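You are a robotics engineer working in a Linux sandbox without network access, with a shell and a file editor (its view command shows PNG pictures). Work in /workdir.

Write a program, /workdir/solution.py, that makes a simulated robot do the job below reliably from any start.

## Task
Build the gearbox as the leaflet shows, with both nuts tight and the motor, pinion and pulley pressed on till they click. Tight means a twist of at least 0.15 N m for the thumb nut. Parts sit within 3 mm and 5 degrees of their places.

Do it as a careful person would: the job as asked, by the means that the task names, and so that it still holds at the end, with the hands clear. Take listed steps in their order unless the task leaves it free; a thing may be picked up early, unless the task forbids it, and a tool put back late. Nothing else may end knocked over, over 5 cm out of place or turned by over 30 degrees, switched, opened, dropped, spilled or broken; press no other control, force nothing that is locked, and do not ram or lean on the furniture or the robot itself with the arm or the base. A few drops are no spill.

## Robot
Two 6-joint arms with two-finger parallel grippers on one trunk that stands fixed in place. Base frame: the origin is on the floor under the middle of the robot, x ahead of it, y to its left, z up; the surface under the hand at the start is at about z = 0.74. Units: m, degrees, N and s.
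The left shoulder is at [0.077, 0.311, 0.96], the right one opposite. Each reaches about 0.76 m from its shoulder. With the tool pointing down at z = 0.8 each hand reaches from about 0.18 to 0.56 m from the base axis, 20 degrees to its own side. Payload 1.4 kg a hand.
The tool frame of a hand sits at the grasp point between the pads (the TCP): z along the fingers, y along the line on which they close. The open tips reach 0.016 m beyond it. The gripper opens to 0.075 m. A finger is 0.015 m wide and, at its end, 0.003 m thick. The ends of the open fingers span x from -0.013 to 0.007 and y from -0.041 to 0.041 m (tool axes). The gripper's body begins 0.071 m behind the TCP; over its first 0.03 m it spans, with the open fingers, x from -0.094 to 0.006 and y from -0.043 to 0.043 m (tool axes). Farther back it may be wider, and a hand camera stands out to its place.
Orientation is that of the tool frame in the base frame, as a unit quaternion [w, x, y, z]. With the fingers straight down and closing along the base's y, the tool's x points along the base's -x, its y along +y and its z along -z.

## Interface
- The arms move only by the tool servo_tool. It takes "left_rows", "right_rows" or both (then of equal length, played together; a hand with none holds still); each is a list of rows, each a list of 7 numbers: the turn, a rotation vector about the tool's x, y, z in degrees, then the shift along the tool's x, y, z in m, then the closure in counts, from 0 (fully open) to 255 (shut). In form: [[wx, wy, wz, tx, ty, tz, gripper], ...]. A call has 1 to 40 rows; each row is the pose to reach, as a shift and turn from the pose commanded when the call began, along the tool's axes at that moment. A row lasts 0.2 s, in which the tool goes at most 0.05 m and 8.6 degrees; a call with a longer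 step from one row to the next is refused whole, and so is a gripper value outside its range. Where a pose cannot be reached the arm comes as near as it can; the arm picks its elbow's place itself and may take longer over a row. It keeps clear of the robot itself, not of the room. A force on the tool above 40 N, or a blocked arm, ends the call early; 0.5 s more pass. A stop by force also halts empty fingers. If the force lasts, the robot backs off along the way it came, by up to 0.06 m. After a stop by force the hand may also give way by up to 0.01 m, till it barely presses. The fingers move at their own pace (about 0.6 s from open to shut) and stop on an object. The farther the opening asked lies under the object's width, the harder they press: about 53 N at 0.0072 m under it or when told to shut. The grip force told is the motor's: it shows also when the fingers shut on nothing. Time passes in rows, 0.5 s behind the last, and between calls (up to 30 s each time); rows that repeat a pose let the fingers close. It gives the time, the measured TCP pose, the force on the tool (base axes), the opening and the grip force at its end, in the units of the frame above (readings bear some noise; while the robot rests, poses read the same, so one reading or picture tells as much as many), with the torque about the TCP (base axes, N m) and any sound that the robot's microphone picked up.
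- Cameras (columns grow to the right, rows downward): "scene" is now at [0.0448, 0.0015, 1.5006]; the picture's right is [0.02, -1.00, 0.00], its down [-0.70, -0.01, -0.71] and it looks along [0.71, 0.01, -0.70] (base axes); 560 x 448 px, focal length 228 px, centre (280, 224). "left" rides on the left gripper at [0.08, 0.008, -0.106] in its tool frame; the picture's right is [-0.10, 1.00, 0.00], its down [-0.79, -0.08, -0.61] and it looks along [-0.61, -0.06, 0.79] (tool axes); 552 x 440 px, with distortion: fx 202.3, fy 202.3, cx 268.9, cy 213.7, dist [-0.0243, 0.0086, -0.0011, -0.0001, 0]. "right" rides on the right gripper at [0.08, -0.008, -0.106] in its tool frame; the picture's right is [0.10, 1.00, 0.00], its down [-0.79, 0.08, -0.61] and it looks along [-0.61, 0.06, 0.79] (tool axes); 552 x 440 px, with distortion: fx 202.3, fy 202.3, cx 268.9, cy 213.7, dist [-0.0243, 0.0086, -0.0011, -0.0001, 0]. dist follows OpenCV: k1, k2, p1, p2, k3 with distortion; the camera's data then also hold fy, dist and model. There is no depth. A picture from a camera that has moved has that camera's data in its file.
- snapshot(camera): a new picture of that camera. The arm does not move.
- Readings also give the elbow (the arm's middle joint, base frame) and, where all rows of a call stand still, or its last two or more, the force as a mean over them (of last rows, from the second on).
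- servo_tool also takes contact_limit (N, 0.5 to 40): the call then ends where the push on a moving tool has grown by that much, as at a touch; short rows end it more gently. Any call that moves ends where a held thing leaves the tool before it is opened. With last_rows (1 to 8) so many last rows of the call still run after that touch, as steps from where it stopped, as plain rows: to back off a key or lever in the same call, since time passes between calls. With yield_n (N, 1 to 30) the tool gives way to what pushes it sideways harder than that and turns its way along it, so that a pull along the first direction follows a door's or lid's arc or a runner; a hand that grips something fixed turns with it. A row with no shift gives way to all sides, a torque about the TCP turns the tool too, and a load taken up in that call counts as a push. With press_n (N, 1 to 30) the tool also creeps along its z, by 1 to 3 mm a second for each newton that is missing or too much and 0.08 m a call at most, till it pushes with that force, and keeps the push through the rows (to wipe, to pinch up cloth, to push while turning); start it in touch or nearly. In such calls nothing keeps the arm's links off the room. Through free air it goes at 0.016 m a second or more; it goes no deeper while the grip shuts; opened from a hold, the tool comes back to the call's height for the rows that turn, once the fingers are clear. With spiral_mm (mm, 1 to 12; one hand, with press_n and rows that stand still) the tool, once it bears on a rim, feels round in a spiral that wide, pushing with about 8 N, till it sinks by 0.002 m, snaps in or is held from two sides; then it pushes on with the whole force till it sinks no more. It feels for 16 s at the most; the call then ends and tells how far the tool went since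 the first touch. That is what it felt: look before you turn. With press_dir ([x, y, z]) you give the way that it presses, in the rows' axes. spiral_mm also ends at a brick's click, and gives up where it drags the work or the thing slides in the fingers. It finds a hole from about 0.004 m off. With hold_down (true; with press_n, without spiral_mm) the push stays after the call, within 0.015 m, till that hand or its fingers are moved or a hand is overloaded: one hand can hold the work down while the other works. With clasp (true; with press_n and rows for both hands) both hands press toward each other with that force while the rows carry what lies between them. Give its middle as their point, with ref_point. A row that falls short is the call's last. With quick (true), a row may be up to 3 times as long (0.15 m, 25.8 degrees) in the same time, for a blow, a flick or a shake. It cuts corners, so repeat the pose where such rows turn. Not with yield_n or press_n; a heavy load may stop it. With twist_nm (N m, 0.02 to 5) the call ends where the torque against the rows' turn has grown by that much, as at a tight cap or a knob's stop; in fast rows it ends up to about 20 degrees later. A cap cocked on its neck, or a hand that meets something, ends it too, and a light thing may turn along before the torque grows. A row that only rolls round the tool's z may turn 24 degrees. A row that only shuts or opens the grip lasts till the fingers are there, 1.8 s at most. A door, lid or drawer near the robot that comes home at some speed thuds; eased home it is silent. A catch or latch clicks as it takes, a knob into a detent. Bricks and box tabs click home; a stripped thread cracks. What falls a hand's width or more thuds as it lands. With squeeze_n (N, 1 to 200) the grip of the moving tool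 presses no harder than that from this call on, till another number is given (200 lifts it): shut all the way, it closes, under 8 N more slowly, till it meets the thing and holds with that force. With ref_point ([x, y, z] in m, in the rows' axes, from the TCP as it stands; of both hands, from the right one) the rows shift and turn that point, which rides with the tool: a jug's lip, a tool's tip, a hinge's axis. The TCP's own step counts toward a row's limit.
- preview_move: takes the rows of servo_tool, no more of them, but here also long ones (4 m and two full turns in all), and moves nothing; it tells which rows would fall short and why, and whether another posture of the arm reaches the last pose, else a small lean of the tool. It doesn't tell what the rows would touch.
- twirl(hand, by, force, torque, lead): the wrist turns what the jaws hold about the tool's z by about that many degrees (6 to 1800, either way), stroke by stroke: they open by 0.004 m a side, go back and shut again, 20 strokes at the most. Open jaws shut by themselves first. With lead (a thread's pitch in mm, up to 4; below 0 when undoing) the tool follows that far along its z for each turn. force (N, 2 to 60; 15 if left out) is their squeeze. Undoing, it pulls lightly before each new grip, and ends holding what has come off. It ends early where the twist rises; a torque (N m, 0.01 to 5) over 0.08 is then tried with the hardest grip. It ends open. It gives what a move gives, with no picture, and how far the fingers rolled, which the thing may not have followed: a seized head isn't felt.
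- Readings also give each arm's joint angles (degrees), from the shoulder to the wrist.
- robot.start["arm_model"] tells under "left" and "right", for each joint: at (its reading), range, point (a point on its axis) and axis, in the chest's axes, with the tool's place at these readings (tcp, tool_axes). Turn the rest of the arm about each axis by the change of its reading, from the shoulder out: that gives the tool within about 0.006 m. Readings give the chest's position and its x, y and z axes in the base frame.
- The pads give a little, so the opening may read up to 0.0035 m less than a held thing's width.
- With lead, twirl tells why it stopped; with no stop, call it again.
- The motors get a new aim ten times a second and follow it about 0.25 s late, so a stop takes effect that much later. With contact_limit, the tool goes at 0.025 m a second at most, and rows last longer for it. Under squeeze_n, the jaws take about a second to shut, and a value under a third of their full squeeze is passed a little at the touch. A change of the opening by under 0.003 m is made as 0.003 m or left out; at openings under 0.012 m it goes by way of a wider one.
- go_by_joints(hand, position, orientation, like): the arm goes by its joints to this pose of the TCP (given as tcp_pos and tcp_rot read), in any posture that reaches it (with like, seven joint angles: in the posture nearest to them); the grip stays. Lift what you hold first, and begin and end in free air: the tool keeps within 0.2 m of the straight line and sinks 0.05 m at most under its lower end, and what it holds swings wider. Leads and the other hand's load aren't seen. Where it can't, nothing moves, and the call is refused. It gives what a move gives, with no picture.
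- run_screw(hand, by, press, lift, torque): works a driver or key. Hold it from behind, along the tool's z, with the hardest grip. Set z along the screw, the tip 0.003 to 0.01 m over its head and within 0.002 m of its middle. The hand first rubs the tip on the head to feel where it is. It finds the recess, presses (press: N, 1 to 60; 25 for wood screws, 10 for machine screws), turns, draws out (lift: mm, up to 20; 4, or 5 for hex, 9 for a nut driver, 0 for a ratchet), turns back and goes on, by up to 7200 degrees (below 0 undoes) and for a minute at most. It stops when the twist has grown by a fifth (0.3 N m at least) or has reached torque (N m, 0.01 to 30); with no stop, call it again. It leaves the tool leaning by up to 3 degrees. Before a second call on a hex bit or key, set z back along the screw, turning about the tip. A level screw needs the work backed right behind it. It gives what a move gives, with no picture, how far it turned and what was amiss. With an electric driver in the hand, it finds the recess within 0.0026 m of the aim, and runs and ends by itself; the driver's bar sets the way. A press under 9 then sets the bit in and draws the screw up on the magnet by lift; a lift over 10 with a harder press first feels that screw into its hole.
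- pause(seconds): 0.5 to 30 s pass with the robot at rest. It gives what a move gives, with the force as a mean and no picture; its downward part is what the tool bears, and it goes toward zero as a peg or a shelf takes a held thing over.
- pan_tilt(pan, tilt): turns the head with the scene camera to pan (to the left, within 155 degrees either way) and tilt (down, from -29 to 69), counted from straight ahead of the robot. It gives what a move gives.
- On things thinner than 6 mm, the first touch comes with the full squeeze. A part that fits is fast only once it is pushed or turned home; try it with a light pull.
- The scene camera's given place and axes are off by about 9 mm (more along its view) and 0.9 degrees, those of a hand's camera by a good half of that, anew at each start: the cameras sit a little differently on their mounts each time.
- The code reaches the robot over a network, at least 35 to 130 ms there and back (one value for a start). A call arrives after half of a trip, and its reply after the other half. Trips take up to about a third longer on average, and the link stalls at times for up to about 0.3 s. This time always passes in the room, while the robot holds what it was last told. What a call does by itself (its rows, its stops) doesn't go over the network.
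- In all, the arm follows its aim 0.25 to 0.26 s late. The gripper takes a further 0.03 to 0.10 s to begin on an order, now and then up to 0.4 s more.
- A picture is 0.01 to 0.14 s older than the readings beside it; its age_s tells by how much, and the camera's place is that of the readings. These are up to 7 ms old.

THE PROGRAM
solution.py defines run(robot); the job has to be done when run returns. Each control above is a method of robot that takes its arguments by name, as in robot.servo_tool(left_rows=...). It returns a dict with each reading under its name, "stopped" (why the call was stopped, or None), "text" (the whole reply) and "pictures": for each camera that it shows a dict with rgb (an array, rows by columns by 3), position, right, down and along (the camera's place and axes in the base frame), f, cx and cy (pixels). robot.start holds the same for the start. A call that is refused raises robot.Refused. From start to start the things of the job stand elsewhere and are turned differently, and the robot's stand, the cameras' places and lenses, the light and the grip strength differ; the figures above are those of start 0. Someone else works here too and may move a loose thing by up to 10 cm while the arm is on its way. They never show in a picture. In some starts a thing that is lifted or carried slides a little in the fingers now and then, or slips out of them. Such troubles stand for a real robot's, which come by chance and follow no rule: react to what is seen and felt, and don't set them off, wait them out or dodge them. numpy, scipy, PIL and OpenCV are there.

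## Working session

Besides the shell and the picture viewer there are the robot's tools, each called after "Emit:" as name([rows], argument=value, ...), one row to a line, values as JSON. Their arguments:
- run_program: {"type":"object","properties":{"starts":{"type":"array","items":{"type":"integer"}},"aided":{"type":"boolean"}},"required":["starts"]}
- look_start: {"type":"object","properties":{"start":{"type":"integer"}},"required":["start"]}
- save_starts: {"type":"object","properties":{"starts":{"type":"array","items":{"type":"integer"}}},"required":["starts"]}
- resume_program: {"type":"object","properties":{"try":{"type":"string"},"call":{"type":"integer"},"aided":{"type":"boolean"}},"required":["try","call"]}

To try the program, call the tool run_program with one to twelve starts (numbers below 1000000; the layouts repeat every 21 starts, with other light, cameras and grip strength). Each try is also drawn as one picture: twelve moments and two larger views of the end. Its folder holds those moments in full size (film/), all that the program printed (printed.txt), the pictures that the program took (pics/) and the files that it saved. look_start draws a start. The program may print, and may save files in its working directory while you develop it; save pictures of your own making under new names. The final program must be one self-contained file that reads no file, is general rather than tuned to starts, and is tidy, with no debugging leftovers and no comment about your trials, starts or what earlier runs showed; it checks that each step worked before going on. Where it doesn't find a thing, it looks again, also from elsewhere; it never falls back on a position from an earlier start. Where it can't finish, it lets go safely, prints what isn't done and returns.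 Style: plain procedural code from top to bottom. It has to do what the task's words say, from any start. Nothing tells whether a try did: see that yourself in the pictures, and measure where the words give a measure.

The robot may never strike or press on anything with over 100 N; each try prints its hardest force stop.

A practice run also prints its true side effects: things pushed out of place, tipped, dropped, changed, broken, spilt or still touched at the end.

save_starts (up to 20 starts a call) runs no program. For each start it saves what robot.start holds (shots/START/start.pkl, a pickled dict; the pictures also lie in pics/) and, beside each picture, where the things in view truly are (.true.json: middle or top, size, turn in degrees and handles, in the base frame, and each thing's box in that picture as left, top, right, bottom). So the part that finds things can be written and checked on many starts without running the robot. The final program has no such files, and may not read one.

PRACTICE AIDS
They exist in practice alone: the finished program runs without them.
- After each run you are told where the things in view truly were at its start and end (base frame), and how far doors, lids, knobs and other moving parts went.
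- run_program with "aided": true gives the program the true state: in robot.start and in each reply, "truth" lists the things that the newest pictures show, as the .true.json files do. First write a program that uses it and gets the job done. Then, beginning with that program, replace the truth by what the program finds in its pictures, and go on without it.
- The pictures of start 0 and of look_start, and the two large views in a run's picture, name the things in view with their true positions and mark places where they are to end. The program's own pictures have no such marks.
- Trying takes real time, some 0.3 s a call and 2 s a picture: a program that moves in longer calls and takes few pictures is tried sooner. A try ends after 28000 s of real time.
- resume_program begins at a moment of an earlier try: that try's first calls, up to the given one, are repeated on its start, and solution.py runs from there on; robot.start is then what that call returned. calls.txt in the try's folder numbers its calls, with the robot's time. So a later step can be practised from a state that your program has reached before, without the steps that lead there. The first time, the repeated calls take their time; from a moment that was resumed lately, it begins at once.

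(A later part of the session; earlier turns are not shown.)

```bash
cd /workdir && cat src/a_shapes.py src/b_state.py
```

```text
"""Builds the gearbox of the leaflet.

Lengths are in millimetres. The bench frame sits on the middle of the green board, x away
from the robot, y to its left, z up. One Kalman filter holds the poses of the board, the
plate, the parts and the cameras, and the errors of the joints; every picture corrects it by
fitting the edges of the known shapes.
"""
from contextlib import suppress
from itertools import product

import cv2
import numpy as np
from scipy.spatial import ConvexHull
from scipy.spatial.transform import Rotation

HANDS = ("left", "right")
SIDE = {"left": 1, "right": -1}
OTHER = {"left": "right", "right": "left"}
ARM_FRAMES = [*HANDS, *((hand, side) for hand in HANDS for side in (-1, 1))]
UP = np.array([0.0, 0.0, 1.0])


# ---------------------------------------------------------------- poses and shapes

def turn(vector):
    return cv2.Rodrigues(np.asarray(vector, float))[0]


def turn_vector(rotation):
    return Rotation.from_matrix(rotation[:3, :3]).as_rotvec()


def pose(place=(0, 0, 0), rotation=np.eye(3)):
    matrix = np.eye(4)
    matrix[:3, :3], matrix[:3, 3] = rotation, place
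    return matrix


def yawed(degrees):
    return pose(rotation=turn(UP * np.radians(degrees)))


def heading_of(place):
    return np.degrees(np.arctan2(-place[0, 1], place[1, 1]))


def tipping_of(place):
    return np.degrees(np.arccos(np.clip(place[2, 2], -1, 1)))


def inverse(matrix):
    return pose(-matrix[:3, 3] @ matrix[:3, :3], matrix[:3, :3].T)


def difference(place, other):
    return np.r_[place[:3, 3] - other[:3, 3], turn_vector(place @ inverse(other))]


def carried(matrix, points):
    return np.asarray(points, float) @ matrix[:3, :3].T + matrix[:3, 3]


def cross_matrix(vector):
    x, y, z = vector
    return np.array([[0, -z, y], [z, 0, -x], [-y, x, 0]])


def unit(vectors):
    return vectors / (np.linalg.norm(vectors, axis=-1, keepdims=True) + 1e-12)


def solid(corners, stuff, edges="tbs", rough=1.0):
    """A convex solid; edges names those that pictures show well: top, bottom, sides."""
    corners = np.array(corners, float)
    hull = ConvexHull(corners)
    planes, face = np.unique(hull.equations.round(5), axis=0, return_inverse=True)
    low, high = corners.min(0), corners.max(0)
    lines, ribs = [], []
    for i, (triangle, neighbours) in enumerate(zip(hull.simplices, hull.neighbors)):
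        for k, j in enumerate(neighbours):
            a, b = triangle[k - 1], triangle[k - 2]
            heights = corners[[a, b], 2]
            kind = "t" if heights.min() == high[2] else "b" if heights.max() == low[2] else "s"
            if face[i] < face[j]:
                ribs.append(corners[[a, b]])
                if kind in edges:
                    lines.append((a, b, face[i], face[j], "tbs".index(kind)))
    middle = (low + high) / 2
    radius = np.linalg.norm(corners - middle, axis=1).max()
    step = max(1.5, radius / 12)
    ribs = np.vstack([np.linspace(a, b, int(np.linalg.norm(b - a) / step) + 2) for a, b in ribs])
    ribs = ribs[np.unique((ribs / step).round(), axis=0, return_index=True)[1]]
    return dict(corners=corners, ribs=ribs, planes=planes, lines=np.array(lines, int).reshape(-1, 5),
                stuff=stuff, rough=rough, middle=middle, half=(high - low) / 2, radius=radius)


def prism(outline, low, high, *looks):
    return solid([(x, y, z) for x, y in outline for z in (low, high)], *looks)


def box(x, y, half_x, half_y, *rest):
    return prism([(x + i * half_x, y + j * half_y) for i in (-1, 1) for j in (-1, 1)], *rest)


def circle(radius, count=24):
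    angles = (np.arange(count) + 0.5) * 2 * np.pi / count
    return radius * np.c_[np.cos(angles), np.sin(angles)]


def rod(y, radius, *rest):
    return prism(circle(radius * 1.006) + (0, y), *rest)


def double_gear(radius, stuff):
    return [rod(0, radius, 9, 14, stuff, "tbs", 1.6), rod(0, 6.6, 0, 9, stuff, "bs", 1.6)]


# The lowest corner and the middle of a pad, in tool axes.
TIP = np.array([6.7, 0, 16])
PAD = np.array([1.2, 0, 11])


def finger(side):
    """Tip and root of a finger in tool axes, with the pad at y = 0."""
    tip = [(6.7, 0, 16), (6.7, 2.85, 16), (-4.3, 0, 16), (-4.3, 2.6, 16)]
    waist = [(6.9, 0, -6), (6.9, 6.6, -6), (-24.5, 0, -6), (-24.5, 6.6, -6)]
    root = [(7, 0, -66), (7, 22, -47), (7, 22, -66), (-51, 0, -35), (-51, 9, -35),
            (-94, 0, -51), (-94, 10, -51), (-94, 0, -66), (-94, 10, -66)]
    return [solid(np.multiply(tip + waist, (1, side, 1)), "finger", "ts"),
            solid(np.multiply(waist + root, (1, side, 1)), "hand", "")]


def palm(side):
    camera = pose((80, 8 * side, -106), turn((0, -0.66, 0)))
    return [box(-44, 0, 50, 52, -101, -62, "hand", ""),
            prism(circle(34, 12) + (-43, 0), -215, -101, "hand", ""),
            solid(carried(camera, box(0, 0, 15, 15, -28, 0, "")["corners"]), "lens", ""),
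            box(35, 4 * side, 45, 10, -128, -106, "lens", "")]


def board():
    solids = [box(0, 0, 145, 300, -25, 0, "board", "t"),
              prism(circle(4.1) + (-35, 165), 0, 8, "wood", ""),
              box(-132, 231, 7.5, 57, 0, 0.2, "label", "")]
    for i in (-1, 1):
        solids.append(box(100, 2.5 + i * 60, 14.75, 3, 0, 10, "wood"))
        for j in (-1, 1):
            solids.append(box(-5 + i * 39.5, 2.5 + j * 104.5, 3.4, 10.9, 0, 6, "wood"))
            solids.append(box(-5 + i * 28.6, 2.5 + j * 111.9, 7.5, 3.4, 0, 6, "wood"))
    return solids


PILLAR, POCKET, AXLE_1, AXLE_2, AXLE_3, AXLE_4 = 92.5, 62.5, 38.5, 12.5, -15.5, -45.5


def plate():
    return [box(0, 0, 34.7, 107.1, 0, 8, "metal", "t"),
            box(0, POCKET, 10.4, 12.9, 8, 21, "black"),
            box(27.3, POCKET, 3.1, 7.9, 8, 16, "terminal"),
            rod(PILLAR, 3, 8, 64, "steel", "s"), rod(-PILLAR, 3, 8, 64, "steel", "s"),
            rod(AXLE_1, 2, 8, 42, "steel", "s"), rod(AXLE_2, 2, 8, 34, "steel", "s"),
            rod(AXLE_3, 2, 11, 26, "steel", "s"), rod(AXLE_4, 2, 12, 33, "steel", "s"),
            rod(AXLE_3, 5.9, 8, 11, "brass"), rod(AXLE_4, 5.9, 8, 12, "brass")]


def part_shapes():
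    """Each part stands upright on its own origin."""
    can = np.clip(circle(10, 32), (-10, -7.5), (10, 7.5))
    sleeve = [rod(0, 7, 0, 40, "black")]
    nut = [rod(0, 11.8, 4, 14, "black"), rod(0, 7.5, 0, 4, "black", "bs")]
    holes = [rod(y, radius, 4.9, 5.05, "hole", "t") for y, radius in ((PILLAR, 3.6), (-PILLAR, 3.6), (AXLE_4, 6))]
    return {
        "motor": [prism(can, 0, 23.5, "mirror", "bs"), prism(can, 23.5, 24, "chrome", "t"),
                  rod(0, 1, 24, 34, "steel", "s")],
        "pinion": [rod(0, 6.6, 0, 10, "orange", "tbs", 1.6)],
        "long spacer": [rod(0, 6, 0, 19, "brass")],
        "short spacer": [rod(0, 6, 0, 11, "grey")],
        "red gear": [rod(0, 24.5, 0, 5, "red", "tbs", 1.6), rod(0, 5.4, 5, 41, "red", "ts"),
                     rod(0, 3, 41, 50, "red", "ts")],
        "blue gear": double_gear(22.5, "blue"),
        "yellow gear": double_gear(20.3, "yellow"),
        "white gear": double_gear(18.3, "white"),
        "first sleeve": sleeve,
        "second sleeve": sleeve,
        "bridge": [box(0, 0, 11, 104.4, 0, 5, "metal", "t"), *holes],
        "first nut": nut,
        "second nut": nut,
        "pulley": [rod(0, 17.8, 9, 12, "teal", "t"), rod(0, 15, 3, 9, "teal", ""),
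                   rod(0, 17.8, 0, 3, "teal", "b")],
    }


SHAPES = part_shapes()

# width: between the pads; low: the fingertips' height on the part; y, seat: its place on the
# plate; entry: the height at which it meets its pin. The order is the leaflet's.
PARTS = {
    "motor": dict(width=15, low=16, y=POCKET, seat=8, entry=21),
    "pinion": dict(width=12.5, low=2.5, y=POCKET, seat=35, entry=42),
    "long spacer": dict(width=12, low=9, y=AXLE_1, seat=8, entry=44),
    "short spacer": dict(width=12, low=3, y=AXLE_2, seat=8, entry=36),
    "red gear": dict(width=11, low=25, y=AXLE_4, seat=12, entry=35),
    "blue gear": dict(width=45, low=6.5, y=AXLE_3, seat=11, entry=28),
    "yellow gear": dict(width=41, low=6.5, y=AXLE_2, seat=19, entry=36),
    "white gear": dict(width=37, low=6.5, y=AXLE_1, seat=27, entry=44),
    "first sleeve": dict(width=14, low=24, y=PILLAR, seat=8, entry=64),
    "second sleeve": dict(width=14, low=24, y=-PILLAR, seat=8, entry=64),
    "bridge": dict(width=22, low=-3, y=0, seat=48, entry=64),
    "first nut": dict(width=24, low=5, y=PILLAR, seat=53, entry=64),
    "second nut": dict(width=24, low=5, y=-PILLAR, seat=53, entry=64),
    "pulley": dict(width=36, low=2, y=AXLE_4, seat=54, entry=62),
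}
PRESSED = ("motor", "pinion", "pulley")
NUTS = ("first nut", "second nut")
PITCH = 1.0

# The degrees by which each part may lie tipped over, and the parts whose two ends are alike.
RESTS = dict.fromkeys(PARTS, (0, 90))
RESTS.update({"red gear": (0, 115.5), "blue gear": (0, 30, 90, 180), "yellow gear": (0, 33, 90, 180),
              "white gear": (0, 38, 90, 180), "bridge": (0,),
              "first nut": (0, 90, 180), "second nut": (0, 90, 180)})
EITHER_WAY = ("pinion", "long spacer", "short spacer", "first sleeve", "second sleeve", "pulley")


def corners_of(name):
    return np.vstack([shape["corners"] for shape in SHAPES[name]])


def height_of(name):
    return corners_of(name)[:, 2].max()


def middle_of(name, place):
    return carried(place, (0, 0, height_of(name) / 2))


def steady_angle(name):
    """The tipping from which a part is sure to fall back on its foot."""
    corners, shapes = corners_of(name), SHAPES[name]
    centre = np.average([s["middle"][2] for s in shapes], weights=[s["half"].prod() for s in shapes])
    return 0.6 * np.degrees(np.arctan2(corners[corners[:, 2] == 0, 1].max(), centre))


def resting(name, rotation):
    """A part's pose when it is turned so, with its middle over the origin and touching the ground."""
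    x, y, _ = middle_of(name, pose(rotation=rotation))
    return pose((-x, -y, -(corners_of(name) @ rotation[2]).min()), rotation)


# ---------------------------------------------------------------- arms

JOINTS = [0, 1, 3, 4, 5, 6]
ELBOW, STRETCHED = 2, np.radians(16)
arms = {}


def set_up_arm(hand, start):
    model = start["arm_model"][hand]
    u, _, vt = np.linalg.svd(np.array(model["tool_axes"]).T)
    chest = np.array(start["chest position"])
    arms[hand] = dict(axes=unit(np.array(model["axis"], float)[JOINTS]),
                      points=(np.array(model["point"])[JOINTS] + chest) * 1000,
                      zero=np.radians(model["at"])[JOINTS],
                      limits=np.radians(model["range"])[JOINTS],
                      tool=pose((model["tcp"] + chest) * 1000, u @ vt))
    arms[hand]["limits"][ELBOW, 0] = STRETCHED + 0.02


def forward(hand, angles):
    """The tool's pose in the base frame, and each joint's twist (shift at the origin, turn)."""
    arm, link, axes, points = arms[hand], np.eye(4), [], []
    for axis, point, angle in zip(arm["axes"], arm["points"], angles - arm["zero"]):
        axes.append(link[:3, :3] @ axis)
        points.append(link[:3, :3] @ point + link[:3, 3])
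        rotation = turn(axis * angle)
        link = link @ pose(point - rotation @ point, rotation)
    return link @ arm["tool"], np.vstack([np.cross(points, axes).T, np.transpose(axes)])


def backward(hand, goal, angles):
    """Joint angles near the given ones for a tool pose in the base frame, and the miss."""
    for _ in range(25):
        tool, twists = forward(hand, angles)
        twists[:3] -= cross_matrix(tool[:3, 3]) @ twists[3:]
        twists[3:] *= 300
        miss = difference(goal, tool) * np.repeat([1, 300], 3)
        if np.abs(miss).max() < 0.005:
            break
        normal, pull = twists.T @ twists + np.eye(6), twists.T @ miss
        if angles[ELBOW] + np.linalg.solve(normal, pull)[ELBOW] < STRETCHED:
            normal[ELBOW], pull[ELBOW] = np.eye(6)[ELBOW], STRETCHED - angles[ELBOW]
        step = np.linalg.solve(normal, pull)
        angles = angles + step / max(1, np.abs(step).max() / 0.4)
    return angles, np.linalg.norm(miss)


# ---------------------------------------------------------------- the filter

frames = {}
belief = dict(covariance=np.zeros((0, 0)))
SAG = np.radians(0.15)


def spread(shift, degrees):
    return np.r_[np.broadcast_to(shift, 3), np.radians(np.broadcast_to(degrees, 3))]


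def new_slot(sigmas):
    old = belief["covariance"]
    belief["covariance"] = np.diag(np.r_[np.zeros(len(old)), np.square(sigmas)])
    belief["covariance"][:len(old), :len(old)] = old
    return slice(len(old), len(old) + len(sigmas))


def set_frame(name, parent, local, sigmas, solids=None):
    """Adds a frame, or starts its estimate afresh."""
    frame = frames.setdefault(name, dict(solids=[]))
    if "slot" not in frame:
        frame["slot"] = new_slot(sigmas)
    frame.update(parent=parent, local=local, solids=frame["solids"] if solids is None else solids)
    belief["covariance"][frame["slot"]] = 0
    belief["covariance"][:, frame["slot"]] = 0
    doubt(name, sigmas)


def doubt(name, sigmas):
    slot = frames[name]["slot"]
    belief["covariance"][slot, slot] += np.diag(np.square(sigmas))


def set_up_hand(hand, start):
    set_up_arm(hand, start)
    slot = new_slot([np.radians(2)] * 6 + [SAG] * 6)
    frames[hand] = dict(parent="base", slot=slot, errors=np.zeros(12), solids=palm(SIDE[hand]))
    for side in (-1, 1):
        frames[hand, side] = dict(parent=hand, solids=finger(side))
    read_arm(hand, start)
    mount = inverse(read_pose(hand, start)) @ camera_pose(start["pictures"][hand])
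    set_up_camera(hand, hand, mount, 1)


def set_up_camera(camera, parent, mount, looseness):
    """A camera's place is least certain along its view."""
    set_frame(camera + " camera", parent, mount, looseness * spread(3.3, 0.4))
    slot, depth = frames[camera + " camera"]["slot"], np.r_[7 * looseness * mount[:3, 2], 0, 0, 0]
    belief["covariance"][slot, slot] += np.outer(depth, depth)


def read_pose(hand, reply):
    rotation = Rotation.from_quat(np.roll(reply[hand + "_tcp_rot"], -1)).as_matrix()
    return pose(np.array(reply[hand + "_tcp_pos"]) * 1000, rotation)


def camera_pose(picture):
    u, _, vt = np.linalg.svd(np.array([picture[k] for k in ("right", "down", "along")]).T)
    return pose(np.array(picture["position"]) * 1000, u @ vt)


def read_arm(hand, reply):
    """Takes in a reading. The part of the joint errors that hangs on the posture fades."""
    arm, frame = arms[hand], frames[hand]
    rough = np.radians(reply[hand + "_joint angles"])[JOINTS]
    angles = backward(hand, read_pose(hand, reply), rough)[0]
    kept = np.exp(-np.linalg.norm(angles - arm.get("angles", angles)) / 0.6)
    slot = slice(frame["slot"].start + 6, frame["slot"].stop)
    covariance = belief["covariance"]
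    covariance[slot] *= kept
    covariance[:, slot] *= kept
    covariance[slot, slot] += np.eye(6) * SAG ** 2 * (1 - kept ** 2)
    frame["errors"] = frame["errors"] * np.repeat([1, kept], 6)
    arm.update(angles=angles, gap=reply[hand + "_finger_gap"] * 1000)
    for side in (-1, 1):
        frames[hand, side]["local"] = pose((0, side * arm["gap"] / 2, 0))


def joint_errors(hand):
    return frames[hand]["errors"].reshape(2, 6).sum(0)


def located(name):
    """A frame's pose on the bench, and how it twists with the filter's state."""
    if name is None:
        return np.eye(4), np.zeros((6, len(belief["covariance"])))
    frame = frames[name]
    parent, twists = located(frame["parent"])
    if name in HANDS:
        local, own = forward(name, arms[name]["angles"] + joint_errors(name))
        twists[:, frame["slot"]] = np.tile(own_twists(parent, parent) @ own, 2)
    else:
        local = frame["local"]
        if "slot" in frame:
            twists[:, frame["slot"]] = own_twists(parent, parent @ local)
    return parent @ local, twists


def own_twists(parent, child):
    twists = np.kron(np.eye(2), parent[:3, :3])
    twists[:3, 3:] = cross_matrix(child[:3, 3]) @ parent[:3, :3]
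    return twists


def where(name, seen_from=None):
    return inverse(located(seen_from)[0]) @ located(name)[0]


def nudge(change):
    for name, frame in frames.items():
        if name in HANDS:
            frame["errors"] = frame["errors"] + change[frame["slot"]]
        elif "slot" in frame:
            step, local = change[frame["slot"]], frame["local"]
            frame["local"] = pose(local[:3, 3] + step[:3], turn(step[3:]) @ local[:3, :3])


def relative(name, other):
    """A frame's pose in another, and how that pose changes with the filter's state."""
    (child, child_twists), (parent, parent_twists) = located(name), located(other)
    slopes = np.linalg.solve(own_twists(parent, child), child_twists - parent_twists)
    return inverse(parent) @ child, slopes


def attach(name, parent):
    local, slopes = relative(name, parent)
    change = np.eye(len(belief["covariance"]))
    change[frames[name]["slot"]] = slopes
    belief["covariance"] = change @ belief["covariance"] @ change.T
    frames[name].update(parent=parent, local=local)


def constrain(name, other, goal, sigmas):
    """Tells the filter that a frame lies at that pose in another, where the sigmas are finite."""
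    local, slopes = relative(name, other)
    miss = difference(goal, local)
    told = np.isfinite(sigmas)
    slopes, covariance = slopes[told], belief["covariance"]
    expected = slopes @ covariance @ slopes.T + np.diag(np.square(sigmas[told]))
    gain = np.linalg.solve(expected, slopes @ covariance).T
    belief["covariance"] = covariance - gain @ expected @ gain.T
    nudge(gain @ miss[told])


def remembered():
    return {name: dict(frame) for name, frame in frames.items()}, belief["covariance"].copy()


def recall(memory):
    frames.clear()
    frames.update({name: dict(frame) for name, frame in memory[0].items()})
    belief["covariance"] = memory[1].copy()


def load_of(hand):
    return [name for name in PARTS if frames[name]["parent"] == hand]


def lose(name):
    frames[name].update(parent=None, solids=[])


def known(name):
    return bool(frames[name]["solids"])


def seat_of(name):
    return where("plate") @ pose((0, PARTS[name]["y"], PARTS[name]["seat"]))


def offset_of(name):
    """How far a part's foot is from its seat."""
    return where(name)[:3, 3] - seat_of(name)[:3, 3]


def tipped_over(name):
    return tipping_of(where(name)) > 20


def standing(name):
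    """A part's place, with its turn only if that matters."""
    place = where(name)
    turned = name in ("bridge", "motor") and not tipped_over(name)
    return pose(place[:3, 3]) @ yawed(heading_of(place) if turned else 0)
```

```bash
cd /workdir && cat src/d_motion.py
```

```text
# ---------------------------------------------------------------- moving

class Failure(Exception):
    """A step that did not work out."""


job = {}
DRAG = np.radians([0.3, 0.8, 0.7, 0.5, 0.35, 0.25])
FASTEST = np.radians([7, 7, 8, 12, 12, 12])
STIFFNESS = np.array([80, 80, 80, 10, 10, 10])


def call(name, **arguments):
    try:
        reply = getattr(job["robot"], name)(**arguments)
    except job["robot"].Refused as refusal:
        raise Failure(f"{name} was refused ({refusal})") from refusal
    for hand in HANDS:
        read_arm(hand, reply)
    job["reply"] = reply
    for held in load_of("left") + load_of("right"):
        PARTS[held]["fast"] |= held in PRESSED and "snap" in str(reply.get("heard"))
    return reply


def slipped():
    return "left the tool" in str(job["reply"]["stopped"])


def take_picture(camera):
    return job["robot"].snapshot(camera=camera)["pictures"][camera]


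def tool_at(place, heading, tilt, lean=0):
    """A tool pose: fingers down, tilted towards the heading and leant round it."""
    rotation = Rotation.from_euler("ZXY", (heading, lean, 180 - tilt), degrees=True)
    return pose(place, rotation.as_matrix())


def lifted(place, height):
    return pose(UP * height) @ place


def drawn_back(tool, distance):
    """Like lifted, but in the plane of the pads."""
    return pose(distance * unit(UP - tool[2, 1] * tool[:3, 1])) @ tool


def angles_for(hand, goal, near=None):
    """The joint readings at which the tool truly stands at a bench pose, and the miss."""
    near = arms[hand]["angles"] if near is None else near
    errors = joint_errors(hand)
    angles, miss = backward(hand, where(None, "base") @ goal, near + errors)
    return angles - errors, miss


def jump(hand, goal):
    """Goes by the joints to a pose in the base frame; the aim is known exactly after it."""
    arm = arms[hand]
    angles = backward(hand, goal, arm["angles"])[0]
    call("go_by_joints", hand=hand, position=(goal[:3, 3] / 1000).tolist(),
         orientation=np.roll(Rotation.from_matrix(goal[:3, :3]).as_quat(), 1).tolist(),
         like=np.degrees(np.insert(angles, 2, 0)).tolist())
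    arm.update(aim=angles, adrift=False)


def between(start, end, share):
    rotation = turn(share * turn_vector(end @ inverse(start))) @ start[:3, :3]
    return pose(start[:3, 3] + share * (end[:3, 3] - start[:3, 3]), rotation)


def row_count(start, end, step, degrees):
    return max(np.linalg.norm(end[:3, 3] - start[:3, 3]) / step,
               np.degrees(np.linalg.norm(turn_vector(end @ inverse(start)))) / degrees)


def play(hand, aims, **options):
    """Sends joint aims as rows. Returns whether they all ran."""
    arm, stride = arms[hand], 3 if options.get("quick") else 1
    poses = [forward(hand, arm["aim"])[0]]
    for aim in aims:
        start, end = poses[-1], forward(hand, aim)[0]
        count = int(row_count(start, end, 48, 8.3) / stride) + 1
        poses += [between(start, end, (i + 1) / count) for i in range(count)]
    closure = float(np.clip(255 * (1 - arm["opening"] / 75), 0, 255))
    for first in range(0, len(poses) - 1, 40):
        steps = [inverse(poses[first]) @ place for place in poses[first + 1:first + 41]]
        rows = [[*np.degrees(turn_vector(s)).tolist(), *(s[:3, 3] / 1000).tolist(), closure]
                for s in steps]
        reply = call("servo_tool", **{hand + "_rows": rows}, **options)
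        ran = not reply["stopped"] and "out of reach" not in reply["text"]
        arm.update(aim=aims[-1] if ran else arm["angles"], adrift=arm["adrift"] or not ran)
        for name in load_of(hand):
            if arm["gap"] < 0.6 * arm["held gap"] or slipped():
                lose(name)
                raise Failure(f"the {name} has slipped out")
        if not ran:
            return False
    return True


def led(hand, path, gain=6):
    """Aims that lead a joint path by the friction's dead band, in each joint's direction."""
    arm, aims = arms[hand], []
    lead = arm["aim"] - arm["angles"]
    for before, angles in zip([arm["angles"]] + path, path):
        lead = np.clip(lead + gain * (angles - before), *arm["drag"])
        aims.append(angles + lead)
    return aims


def learn_drag(hand, before, planned):
    """Joints that have just moved show where their dead band ends."""
    arm = arms[hand]
    lead, moved = arm["aim"] - arm["angles"], arm["angles"] - before
    for side, sign in enumerate((-1, 1)):
        edge = arm["drag"][side]
        slid = (sign * moved > np.radians(0.15)) & (np.abs(planned - edge) < 0.1 * DRAG)
        edge += 0.4 * np.clip(lead - edge, -DRAG, DRAG) * (slid | (sign * (lead - edge) > 0))
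    middle, half = arm["drag"].mean(0), np.diff(arm["drag"], axis=0)[0] / 2
    half = np.clip(half, 0.6 * DRAG, 1.8 * DRAG)
    arm["drag"] = np.array([middle - half, middle + half])


def strain(hand, angles, point, newtons):
    """The lead that makes the soft joints press down at a bench point.

    A hard push is slanted along the fingers, which spares the weak wrist."""
    base = where(None, "base")
    tool, twists = forward(hand, angles + joint_errors(hand))
    for slant in np.linspace(0, 0.36, 7):
        force = newtons / 1000 * (slant * unit(tool[:3, 2] * (1, 1, 0)) - base[:3, 2])
        lead = np.r_[force, np.cross(carried(base, point), force)] @ twists / STIFFNESS
        if np.abs(lead[3:]).max() < np.radians(8.5):
            break
    return lead


def within_limits(hand, angles):
    low, high = arms[hand]["limits"].T
    return np.clip(angles, low + 0.04, high - 0.04)


def joint_path(hand, waypoints, step):
    """Joint readings along straight stretches through bench poses, easing in and out."""
    path, start = [arms[hand]["angles"]] * 4, where(hand)
    for goal in waypoints:
        count = int(row_count(start, goal, step, step / 4.5)) + 1
        for number in range(count):
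            angles = angles_for(hand, between(start, goal, (number + 1) / count), path[-1])[0]
            pieces = int(np.abs((angles - path[-1]) / FASTEST).max()) + 1
            path += list(np.linspace(path[-1], angles, pieces + 1)[1:])
        start = goal
    path = within_limits(hand, path + path[-1:] * 4)
    return [np.average(path[i:i + 5], 0, (1, 2, 3, 2, 1)) for i in range(len(path) - 4)]


def move(hand, *waypoints, step=30):
    """Moves through free air."""
    arm = arms[hand]
    path = joint_path(hand, waypoints, step)
    aims = led(hand, path)
    before = ([arm["angles"]] + path)[max(0, len(path) - 4)]
    if not play(hand, aims):
        raise Failure(f"the {hand} arm was stopped ({job['reply']['stopped']})")
    if not arm["adrift"]:
        learn_drag(hand, before, aims[-1] - path[-1])


def set_opening(hand, opening, **options):
    arms[hand]["opening"] = opening
    play(hand, [arms[hand]["aim"]] * 2, **options)
```

```bash
cd /workdir && cat src/f_plan.py src/g_skills.py
```

```text
# ---------------------------------------------------------------- planning

def hand_solids(hand, tool, opening):
    solids = [(hand, tool, shape) for shape in frames[hand]["solids"]]
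    for side in (-1, 1):
        place = tool @ pose((0, side * opening / 2, 0))
        solids += [(hand, place, shape) for shape in frames[hand, side]["solids"]]
    return solids


def part_solids(name, place):
    return [(name, place, shape) for shape in SHAPES[name]]


def solids_at(hand, tool):
    """The hand and what it holds, with the tool at a pose."""
    solids = hand_solids(hand, tool, max(arms[hand]["gap"], arms[hand]["opening"]))
    for name in load_of(hand):
        solids += part_solids(name, tool @ frames[name]["local"])
    return solids


def gap_between(place, shape, other_place, other):
    points = carried(inverse(other_place) @ place, shape["ribs"])
    return (points @ other["planes"][:, :3].T + other["planes"][:, 3]).max(1).min()


def clearance(moving, still, enough=10.0):
    """The least distance between two sets of solids, up to what is enough."""
    middles = np.array([carried(place, shape["middle"]) for _, place, shape in still])
    radii = np.array([shape["radius"] for _, _, shape in still])
    for _, place, shape in moving:
        apart = (carried(inverse(place), middles) @ shape["planes"][:, :3].T
                 + shape["planes"][:, 3]).max(1) - radii
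        for i in np.flatnonzero(apart < enough):
            enough = min(enough, gap_between(place, shape, *still[i][1:]),
                         gap_between(*still[i][1:], place, shape))
    return enough


def clear_of(moving, still, distance):
    return clearance(moving, still, distance) >= distance


def above_board(solids):
    return [solid for solid in solids if solid[2]["stuff"] not in ("board", "label")]


def posture(hand, tool):
    return angles_for(hand, tool, np.radians([0, 30, 80, 35, 90, 0]))


def ease(hand, tool):
    """How many degrees the arm stays from its joints' ends and from full stretch at a pose."""
    angles, miss = posture(hand, tool)
    low, high = arms[hand]["limits"].T
    margins = np.degrees(np.minimum(angles - low, high - angles))
    return -90 if miss > 0.5 else min(margins[ELBOW] - 5, 4 * (margins.min() - 6))


def tool_with(point, place, heading, tilt, lean=0):
    """The tool's pose that has one of its points at a place."""
    return tool_at(place, heading, tilt, lean) @ pose(-point)


def grip_pose(name, heading, tilt):
    """The tool's pose on an upright part, with the fingertips just short of its axis."""
    return tool_with(TIP, carried(yawed(heading), (-1.5, 0, PARTS[name]["low"])), heading, tilt)


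def worth(hand, tool, opening, around):
    """How good a gripping pose is by its room and its reach."""
    reach = min(ease(hand, tool), ease(hand, lifted(tool, 40)))
    if reach <= 5:
        return -np.inf
    room = clearance(hand_solids(hand, tool, opening), around, 5)
    twist = abs(heading_of(tool) + SIDE[hand] * 25)
    return room + min(room, 2) + 3 * min(room, 0) + min(reach, 52) / 8 + min(reach, 35) / 10 - twist / 40


def sweep_of(hand, name, tilt):
    """The headings from which and to which a hand can turn a nut."""
    headings = [heading for heading in range(-90, 91, 5)
                if ease(hand, seat_of(name) @ grip_pose(name, heading, tilt)) > 25]
    return max(headings, default=0), min(headings, default=0)


def best_of(plans, least):
    value, plan = max(plans, key=lambda pair: pair[0])
    note('   plan value %.1f' % value)
    return plan if value > least else None


def plan_bridge_grip():
    """The bar is taken across its width, with the hand leaning no more than reach and room need."""
    plans, around = [], above_board(obstacles("bridge"))
    for hand, lean, aside in product(HANDS, (0, 5, 10, 14, 17, 20, 23, 26, 30), (0, 25)):
        uneven = 11 * np.sin(np.radians(lean))
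        low = max(PARTS["bridge"]["low"], 0.4 + uneven - where("bridge")[2, 3])
        grip = tool_with(TIP, (0, SIDE[hand] * aside, low), -90 * SIDE[hand], 45, lean * SIDE[hand])
        tools = standing("bridge") @ grip, seat_of("bridge") @ grip
        reach = min(ease(hand, tool) for tool in tools)
        room = min(clearance(hand_solids(hand, tool, 32), around, 2) for tool in tools)
        value = min(reach, 16) + min(reach, 35) / 10 - lean / 2 - aside / 10 + 5 * room
        plans.append((value if reach > 0 and low + uneven < 4.4 else -np.inf,
                      dict(hand=hand, grip=grip, set_down=grip, put=-90 * SIDE[hand], opening=32, above=40)))
    return best_of(plans, -20)


def plan_grip(name):
    """The hand, its grip on an upright part, and its heading at the seat.

    The motor is taken by its flats, which squares it up between the pads."""
    if name == "bridge":
        return plan_bridge_grip()
    part, here, around, plans = PARTS[name], standing(name), above_board(obstacles(name)), []
    for hand in HANDS:
        fetches = puts = SIDE[hand] * np.arange(-100, 61, 10)
        if name == "motor":
            fetches, puts = (0, 180), (-90, 90)
        for tilt in (26, 31, 36, 42, 48):
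            at_start, fetch = max((worth(hand, here @ grip_pose(name, heading, tilt), part["width"] + 16, around),
                                   heading) for heading in fetches)
            at_seat, put = max((worth(hand, seat_of(name) @ grip_pose(name, heading, tilt), part["width"] + 5, around),
                                heading) for heading in puts)
            value = at_start + at_seat - tilt / (3 if name in PRESSED else 5)
            if name in NUTS:
                value -= np.diff(sweep_of(hand, name, tilt))[0] / 15
            plans.append((value, dict(hand=hand, grip=grip_pose(name, fetch, tilt), put=put, tilt=tilt,
                                      set_down=grip_pose(name, put, tilt), opening=part["width"] + 16,
                                      above=height_of(name) - part["low"] + 15)))
    return best_of(plans, -12)


def plan_rescue(name):
    """A grip on a part that lies badly, from which the wrist can turn it as far upright as may be."""
    place, around, plans = where(name), above_board(obstacles()), []
    corners, tipped = carried(place, corners_of(name)), tipping_of(place)
    gripped = min(SHAPES[name], key=lambda shape: abs(2 * shape["half"][1] - PARTS[name]["width"]))
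    pad = carried(place, gripped["middle"])
    pad[2] = max(pad[2], corners[:, 2].min() + 9)
    bearing, lying = np.degrees(np.arctan2(place[1, 2], place[0, 2])), 20 < tipped < 160
    either_way = name in EITHER_WAY or not lying
    for away in range(0, 360, 90 if 45 < tipped < 135 else 15):
        closing = yawed(bearing + away)[:3, 1]
        extent = (carried(place, gripped["corners"]) - pad) @ closing
        askew, top_ahead = lying * abs(np.sin(np.radians(away))), abs(away - 180) > 90
        if askew > 0.9:
            extent = (corners - pad) @ closing
        opening = min(np.ptp(extent) + 15, 75)
        for tilt in (52, 42, 30, 15, 0, -20, -35):
            turns = (55 - tilt) * (top_ahead or either_way), (42 + tilt) * (not top_ahead or either_way)
            gain = min(max(turns), tipped) * (1 - askew) - 30 * askew
            tool = tool_with(PAD, pad + closing * (extent.max() + extent.min()) / 2, bearing + away, tilt)
            for hand in HANDS:
                value = worth(hand, tool, opening, around) + gain / 10 - abs(tilt - 25) / 40
                plans.append((value, dict(hand=hand, grip=inverse(standing(name)) @ tool, opening=opening,
                                          above=np.ptp(corners[:, 2]) + 15)))
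    return best_of(plans, -20)


def ways_to_put(hand, name):
    """Tool poses in which a held part touches the ground, those that leave it most upright first."""
    tool, local, choices = where(hand), frames[name]["local"], []
    for degrees in range(-111, 112, 3):
        rotation = (yawed(-heading_of(tool)) @ tool)[:3, :3] @ turn((0, np.radians(degrees), 0))
        tipped = tipping_of(rotation @ local[:3, :3])
        tipped = min(tipped, 180 - tipped) if name in EITHER_WAY else tipped
        place = resting(name, rotation @ local[:3, :3]) @ inverse(local)
        stays = tipped < steady_angle(name) or min(abs(tipped - rest) for rest in RESTS[name]) < 5
        short = 1.2 - clearance(hand_solids(hand, place, 20), obstacles()[:1], 1.2)
        if (stays or name.endswith("gear")) and short < 2.5:
            choices.append((max(tipped, 4) + abs(degrees) / 50 + 4 * short, lifted(place, short)))
    return [place for _, place in sorted(choices, key=lambda pair: pair[0])]


def plan_put_down(hand, name):
    """A tool pose that sets a held part down on a free spot before its seat.

    A part that cannot be stood up yet is laid with its top to the robot, for the next grip."""
    local, around = frames[name]["local"], above_board(obstacles())
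    spots = [spot for spot in grid((0, 0, 0), 100, 240, 40) if spot[0] < -50 or abs(spot[1]) > 130]
    for place in ways_to_put(hand, name):
        choices = []
        for heading in SIDE[hand] * np.arange(-150, 91, 15):
            for spot in spots:
                tool = pose(spot) @ yawed(heading) @ place
                away = np.hypot(3 * (spot[0] + 100), spot[1] - 0.7 * PARTS[name]["y"])
                choices.append((away / 50 + 5 * (tool @ local)[0, 2] + abs(heading) / 90, tool))
        for _, tool in sorted(choices, key=lambda pair: pair[0]):
            if (ease(hand, tool) > 25 and ease(hand, lifted(tool, 50)) > 15
                    and clear_of(part_solids(name, tool @ local), around, 25)
                    and clear_of(hand_solids(hand, tool, 60), around, 8)):
                return tool
    raise Failure(f"there is no room to put the {name} down")


def eye_at(hand, eye, heading, tilt):
    return tool_with(frames[hand + " camera"]["local"][:3, 3], eye, heading, tilt)


def plan_peek(target, bearing):
    """A hand and a pose from which its camera sees a point from near by."""
    around = obstacles()
    for rise in (70, 90, 115):
        eye = target + carried(yawed(bearing), (-rise, 0, rise))
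        for hand in sorted(HANDS, key=lambda hand: -SIDE[hand] * eye[1]):
            for tilt in (30, 42):
                tool = eye_at(hand, eye, bearing, tilt)
                if ease(hand, tool) > 15 and clear_of(hand_solids(hand, tool, 75), around, 18):
                    return hand, tool
    return None


def plan_watch(hand, name):
    """A pose from which a hand's camera will see the other hand bring a part onto its pin."""
    part, worker, side = PARTS[name], OTHER[hand], -SIDE[hand]
    entry = lifted(seat_of(name), part["entry"] - part["seat"])
    target = carried(entry, (0, SIDE[hand] * PILLAR if name == "bridge" else 0, 0))
    around, working, choices = obstacles(), [], []
    for place in (seat_of(name), lifted(entry, 25)):
        working += hand_solids(worker, place @ arms[worker]["set_down"], part["width"] + 10)
        working += part_solids(name, place)
    for bearing in range(10, 91, 10):
        apart = abs(side * bearing - arms[worker]["put"])
        for distance in (150, 180, 210, 250):
            for rise in (40, 70, 100):
                for aside in (-45, -32, -18, 0, 20):
                    cost = distance / 30 + abs(min(apart, 110) - 70) / 12 + rise / 40 + abs(aside + 25) / 40
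                    choices.append((cost, bearing, distance, rise, aside))
    for _, bearing, distance, rise, aside in sorted(choices):
        eye = target + carried(yawed(side * bearing), (-distance, 0, rise))
        tool = eye_at(hand, eye, side * (bearing + aside), 42)
        solids = hand_solids(hand, tool, 75)
        sight = unit(target + [(0, 0, 0), (0, 0, 15), (12, 0, 5), (-12, 0, 5), (0, 12, 5), (0, -12, 5)] - eye)
        if (np.isinf(cast(eye, sight, solids)[0]).all() and clear_of(solids, working, 28)
                and clear_of(solids, around, 18) and ease(hand, tool) > 5):
            return tool
    return None


# ---------------------------------------------------------------- looking and travelling

def match(view, hand, degrees, draw):
    """Fits a hand's picture under some doubt of its joints, beginning at a drawn guess.

    Returns the share of the bench's edges that show, or 0 if the fit is not to be believed.
    A hand's first picture has to fit its fingers too, as it tells how the camera sits."""
    fingers = () if arms[hand]["aligned"] else ((hand, -1), (hand, 1))
    doubt(hand, np.repeat([0, np.radians(degrees)], 6))
    doubt(view["frame"], spread(3, 0.5) * degrees * bool(fingers))
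    memory, (before, slopes) = remembered(), relative(hand, None)
    gain = belief["covariance"] @ slopes.T
    root = np.linalg.cholesky(slopes @ gain + np.diag(spread(0.3, 0.05) ** 2))
    guess = gain @ np.linalg.solve(root.T, draw)
    if fingers or degrees > 0.1:
        nudge(guess)
        guess += coarse_step(view, fingers)
        recall(memory)
    fit(view, guess)
    surprise = np.linalg.norm(np.linalg.solve(root, difference(where(hand), before)))
    believed = surprise < 4.5 and all(agreement([view], name)[0] > 0.5 for name in fingers)
    note_fit(hand, degrees, agreement([view], "board", "plate")[0], surprise, [agreement([view], name)[0] for name in fingers])
    return believed * agreement([view], "board", "plate")[0]


def look(hand):
    """Takes a picture with a hand's camera and corrects the filter by it.

    A picture that fits badly, as when the arm still sways, is taken again and fitted in more ways."""
    draws = np.r_[np.zeros((2, 6)), np.random.default_rng(0).normal(size=(6, 6))]
    for least, doubts in ((0.62, [0.02]), (0.45, [0.02] + [0.5] * 5), (0.45, [1] * 8)):
        view, memory = make_view(hand, take_picture(hand)), remembered()
        best = 0, memory, {}
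        for degrees, draw in zip(doubts, draws):
            share = match(view, hand, degrees, draw) if best[0] < 0.62 else 0
            if share > max(least, best[0] + 0.06):
                best = share, remembered(), dict(view)
            recall(memory)
        recall(best[1])
        view.update(best[2], sound=best[0] > 0)
        if view["sound"]:
            arms[hand]["aligned"] = True
            break
        note('   look failed', hand, doubts[-1])
        call("pause", seconds=0.5)
    view["eye"] = where(view["frame"])
    view["hands"] = [(name, place, dict(shape, stuff=shape["stuff"].replace("finger", "hand")))
                     for name, place, shape in scenery() if name in ARM_FRAMES]
    note_misses(hand, view)
    return view


def sound_looks(*hands):
    return [view for view in map(look, hands) if view["sound"]]


def confirm(name, sigmas, *hands):
    """Looks whether a part is where it is thought to be, or off by about the sigmas.

    Gives 1 if the pictures bear out its place, -1 if they speak against it, else 0."""
    views = sound_looks(*hands)
    if not views:
        raise Failure("the pictures do not match the bench")
    share, count = agreement(views, name)
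    if count < 10:
        return 0
    if share < 0.7:
        memory = remembered()
        nudge(likeliest_step(views, name, sigmas))
        doubt(name, sigmas / 4)
        for view in views:
            fit(view)
        note('   refit', hands, name, '%.2f' % share, count, np.round(agreement(views, name), 2), frames[name]["local"][:3, 3] - memory[0][name]["local"][:3, 3])
        if agreement(views, name)[0] > max(0.55, share + 0.2):
            return 1
        recall(memory)
    return 1 if share > 0.42 else -1


def on_side(hand, x, y, z, heading, tilt):
    """A tool pose that is given for the left hand and mirrored for the right."""
    return tool_at((x, SIDE[hand] * y, z), SIDE[hand] * heading, tilt)


def crossing(hand, start, goal):
    """Poses from one to another: on a straight line if the joints allow it, else by the joints."""
    shares = np.linspace(0, 1, int(row_count(start, goal, 29, 6.5)) + 2)
    line = [between(start, goal, share) for share in shares]
    if all(ease(hand, tool) > -10 for tool in line):
        return line
    first, last = (within_limits(hand, posture(hand, tool)[0]) + joint_errors(hand) for tool in (start, goal))
    return [where("base") @ forward(hand, first + share * (last - first))[0] for share in shares]


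def route(hand, goal):
    """Waypoints up, across as low as is safe, and down to a pose."""
    start, other = where(hand), solids_at(OTHER[hand], where(OTHER[hand]))
    around = obstacles() + other
    for extra in range(0, 100, 12):
        height = max(start[2, 3], goal[2, 3] + 8) + extra
        across = crossing(hand, lifted(start, height - start[2, 3]), lifted(goal, height - goal[2, 3]))
        if (all(clear_of(solids_at(hand, tool), around, 14) for tool in across)
                and all(clear_of(solids_at(hand, between(across[-1], goal, share)), other, 14)
                        for share in (0.5, 1))):
            return *across, goal
    return None


def regain_aim(hand):
    """After a stop the arm's aim is unknown; a short move by the joints sets it anew."""
    if arms[hand]["adrift"]:
        play(hand, led(hand, joint_path(hand, [lifted(where(hand), 12)], 10)))
        with suppress(Failure):
            jump(hand, lifted(forward(hand, arms[hand]["angles"])[0], 15))


def travel(hand, goal, make_way=True):
    """Goes to a pose; the other hand, if it is empty, gets out of the way."""
    regain_aim(hand)
    waypoints = route(hand, goal)
    if waypoints is None and make_way and not load_of(OTHER[hand]):
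        park(OTHER[hand])
        waypoints = route(hand, goal)
    if waypoints is None:
        raise Failure(f"the way of the {hand} hand is blocked")
    move(hand, *waypoints)


def park(hand):
    travel(hand, on_side(hand, -170, 330, 140, -25, 25), False)


def settle(hand, goal, above, across, upright, tries):
    """Comes down to a pose again and again, each time aiming off by the last miss.

    Friction repeats itself only when every joint arrives from the same side."""
    arm, point = arms[hand], frames[load_of(hand)[0]]["local"] if load_of(hand) else pose(TIP)
    angles = angles_for(hand, goal)[0]
    rise = angles_for(hand, above)[0] - angles
    away = rise + 2.2 * DRAG * np.sign(rise)
    edge = np.where(rise > 0, *arm["drag"])
    lead = arm["aim"] - arm["angles"]
    aim = angles + np.where(np.abs(lead - edge) < 0.6 * DRAG, lead, edge)
    for attempt in range(tries):
        miss = difference(goal @ point, where(hand) @ point)
        note('   settle', miss[:3], np.degrees(miss[3:]))
        if np.hypot(*miss[:2]) < across and abs(miss[2]) < upright and np.linalg.norm(miss[3:]) < 0.04:
            return
        if not play(hand, [aim + share * away for share in (1, 1, 0.5, 0.2, 0)]):
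            raise Failure(f"the {hand} arm was stopped ({job['reply']['stopped']})")
        aim = aim + (angles - arm["angles"]) * (1 if attempt < 1 else 0.7)


def lower(hand, depth):
    """Goes on down from a settled pose, with the joints' lead unchanged."""
    arm, start = arms[hand], where(hand)
    depths = np.linspace(0, depth, int(abs(depth) / 2) + 2)[1:]
    play(hand, [arm["aim"] + angles_for(hand, lifted(start, -d))[0] - arm["angles"] for d in depths])


# Poses from which the board is searched: x, y, z, heading and tilt.
LOOKOUTS = [(-130, 190, 130, -10, 22), (25, 170, 125, 25, 30), (-20, 170, 130, -55, 28),
            (-130, 90, 130, 15, 15), (60, 110, 125, -75, 35), (-60, 130, 150, 50, 20)]

# Large parts are sought first, so that a small one is not taken for a piece of a large one.
SEARCH_ORDER = ("bridge", "red gear", "blue gear", "yellow gear", "pulley", "white gear",
                "first nut", "first sleeve", "second nut", "second sleeve", "motor", "pinion",
                "long spacer", "short spacer")


def inspect(name, earlier_views=()):
    """Looks from near by and from several sides at a part, to see just where and how it rests."""
    middle, views = middle_of(name, where(name)), []
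    for bearing in (-70, 70, 0, -35, 35):
        target = middle - (0, bearing * (name == "bridge"), 0)
        peek = plan_peek(target, bearing) if len(views) < 3 else None
        if peek:
            arms[peek[0]]["opening"] = 75
            travel(*peek)
            views += sound_looks(peek[0])
    views += earlier_views
    if not views:
        return
    lose(name)
    spots, memory = ground(name), remembered()
    found = seek(views, name, spots[np.hypot(*(spots - middle).T[:2]) < 45], RESTS[name])
    choices = [(0.45, memory)]
    for score, place in found:
        turns = range(0, 180, 30) if name == "motor" and tipping_of(place) < 1 else [0]
        for degrees in turns if score > found[0][0] - 0.15 else ():
            share = try_place(views[:4], name, place @ yawed(degrees))
            note('   try', name, '%.2f %.2f' % (score, share), 'tip %.0f yaw %.0f' % (tipping_of(where(name)), heading_of(where(name))), middle_of(name, where(name)), truth(name))
            choices.append((score + 0.6 * share, remembered()))
            recall(memory)
    recall(max(choices, key=lambda pair: pair[0])[1])
    note('inspect', name, len(views), known(name), middle_of(name, where(name)), 'tip %.0f yaw %.0f' % (tipping_of(where(name)), heading_of(where(name))), truth(name))


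def survey(undisturbed=False):
    """Seeks the parts whose places are not known, from more places as long as one is missing."""
    views = []
    for number, lookout in enumerate(LOOKOUTS):
        for hand in HANDS:
            arms[hand]["opening"] = 75
            travel(hand, on_side(hand, *lookout))
            views += sound_looks(hand)
        for name in [name for name in SEARCH_ORDER if number and not known(name)]:
            score, place = seek(views, name, ground(name), (0,) if undisturbed else RESTS[name])[0]
            if score > (0.27 if undisturbed and number < 3 and name != "motor" else 0.15):
                put_in_mind(name, place)
                if not undisturbed:
                    inspect(name, views[::-1])
        if all(map(known, PARTS)):
            return
```

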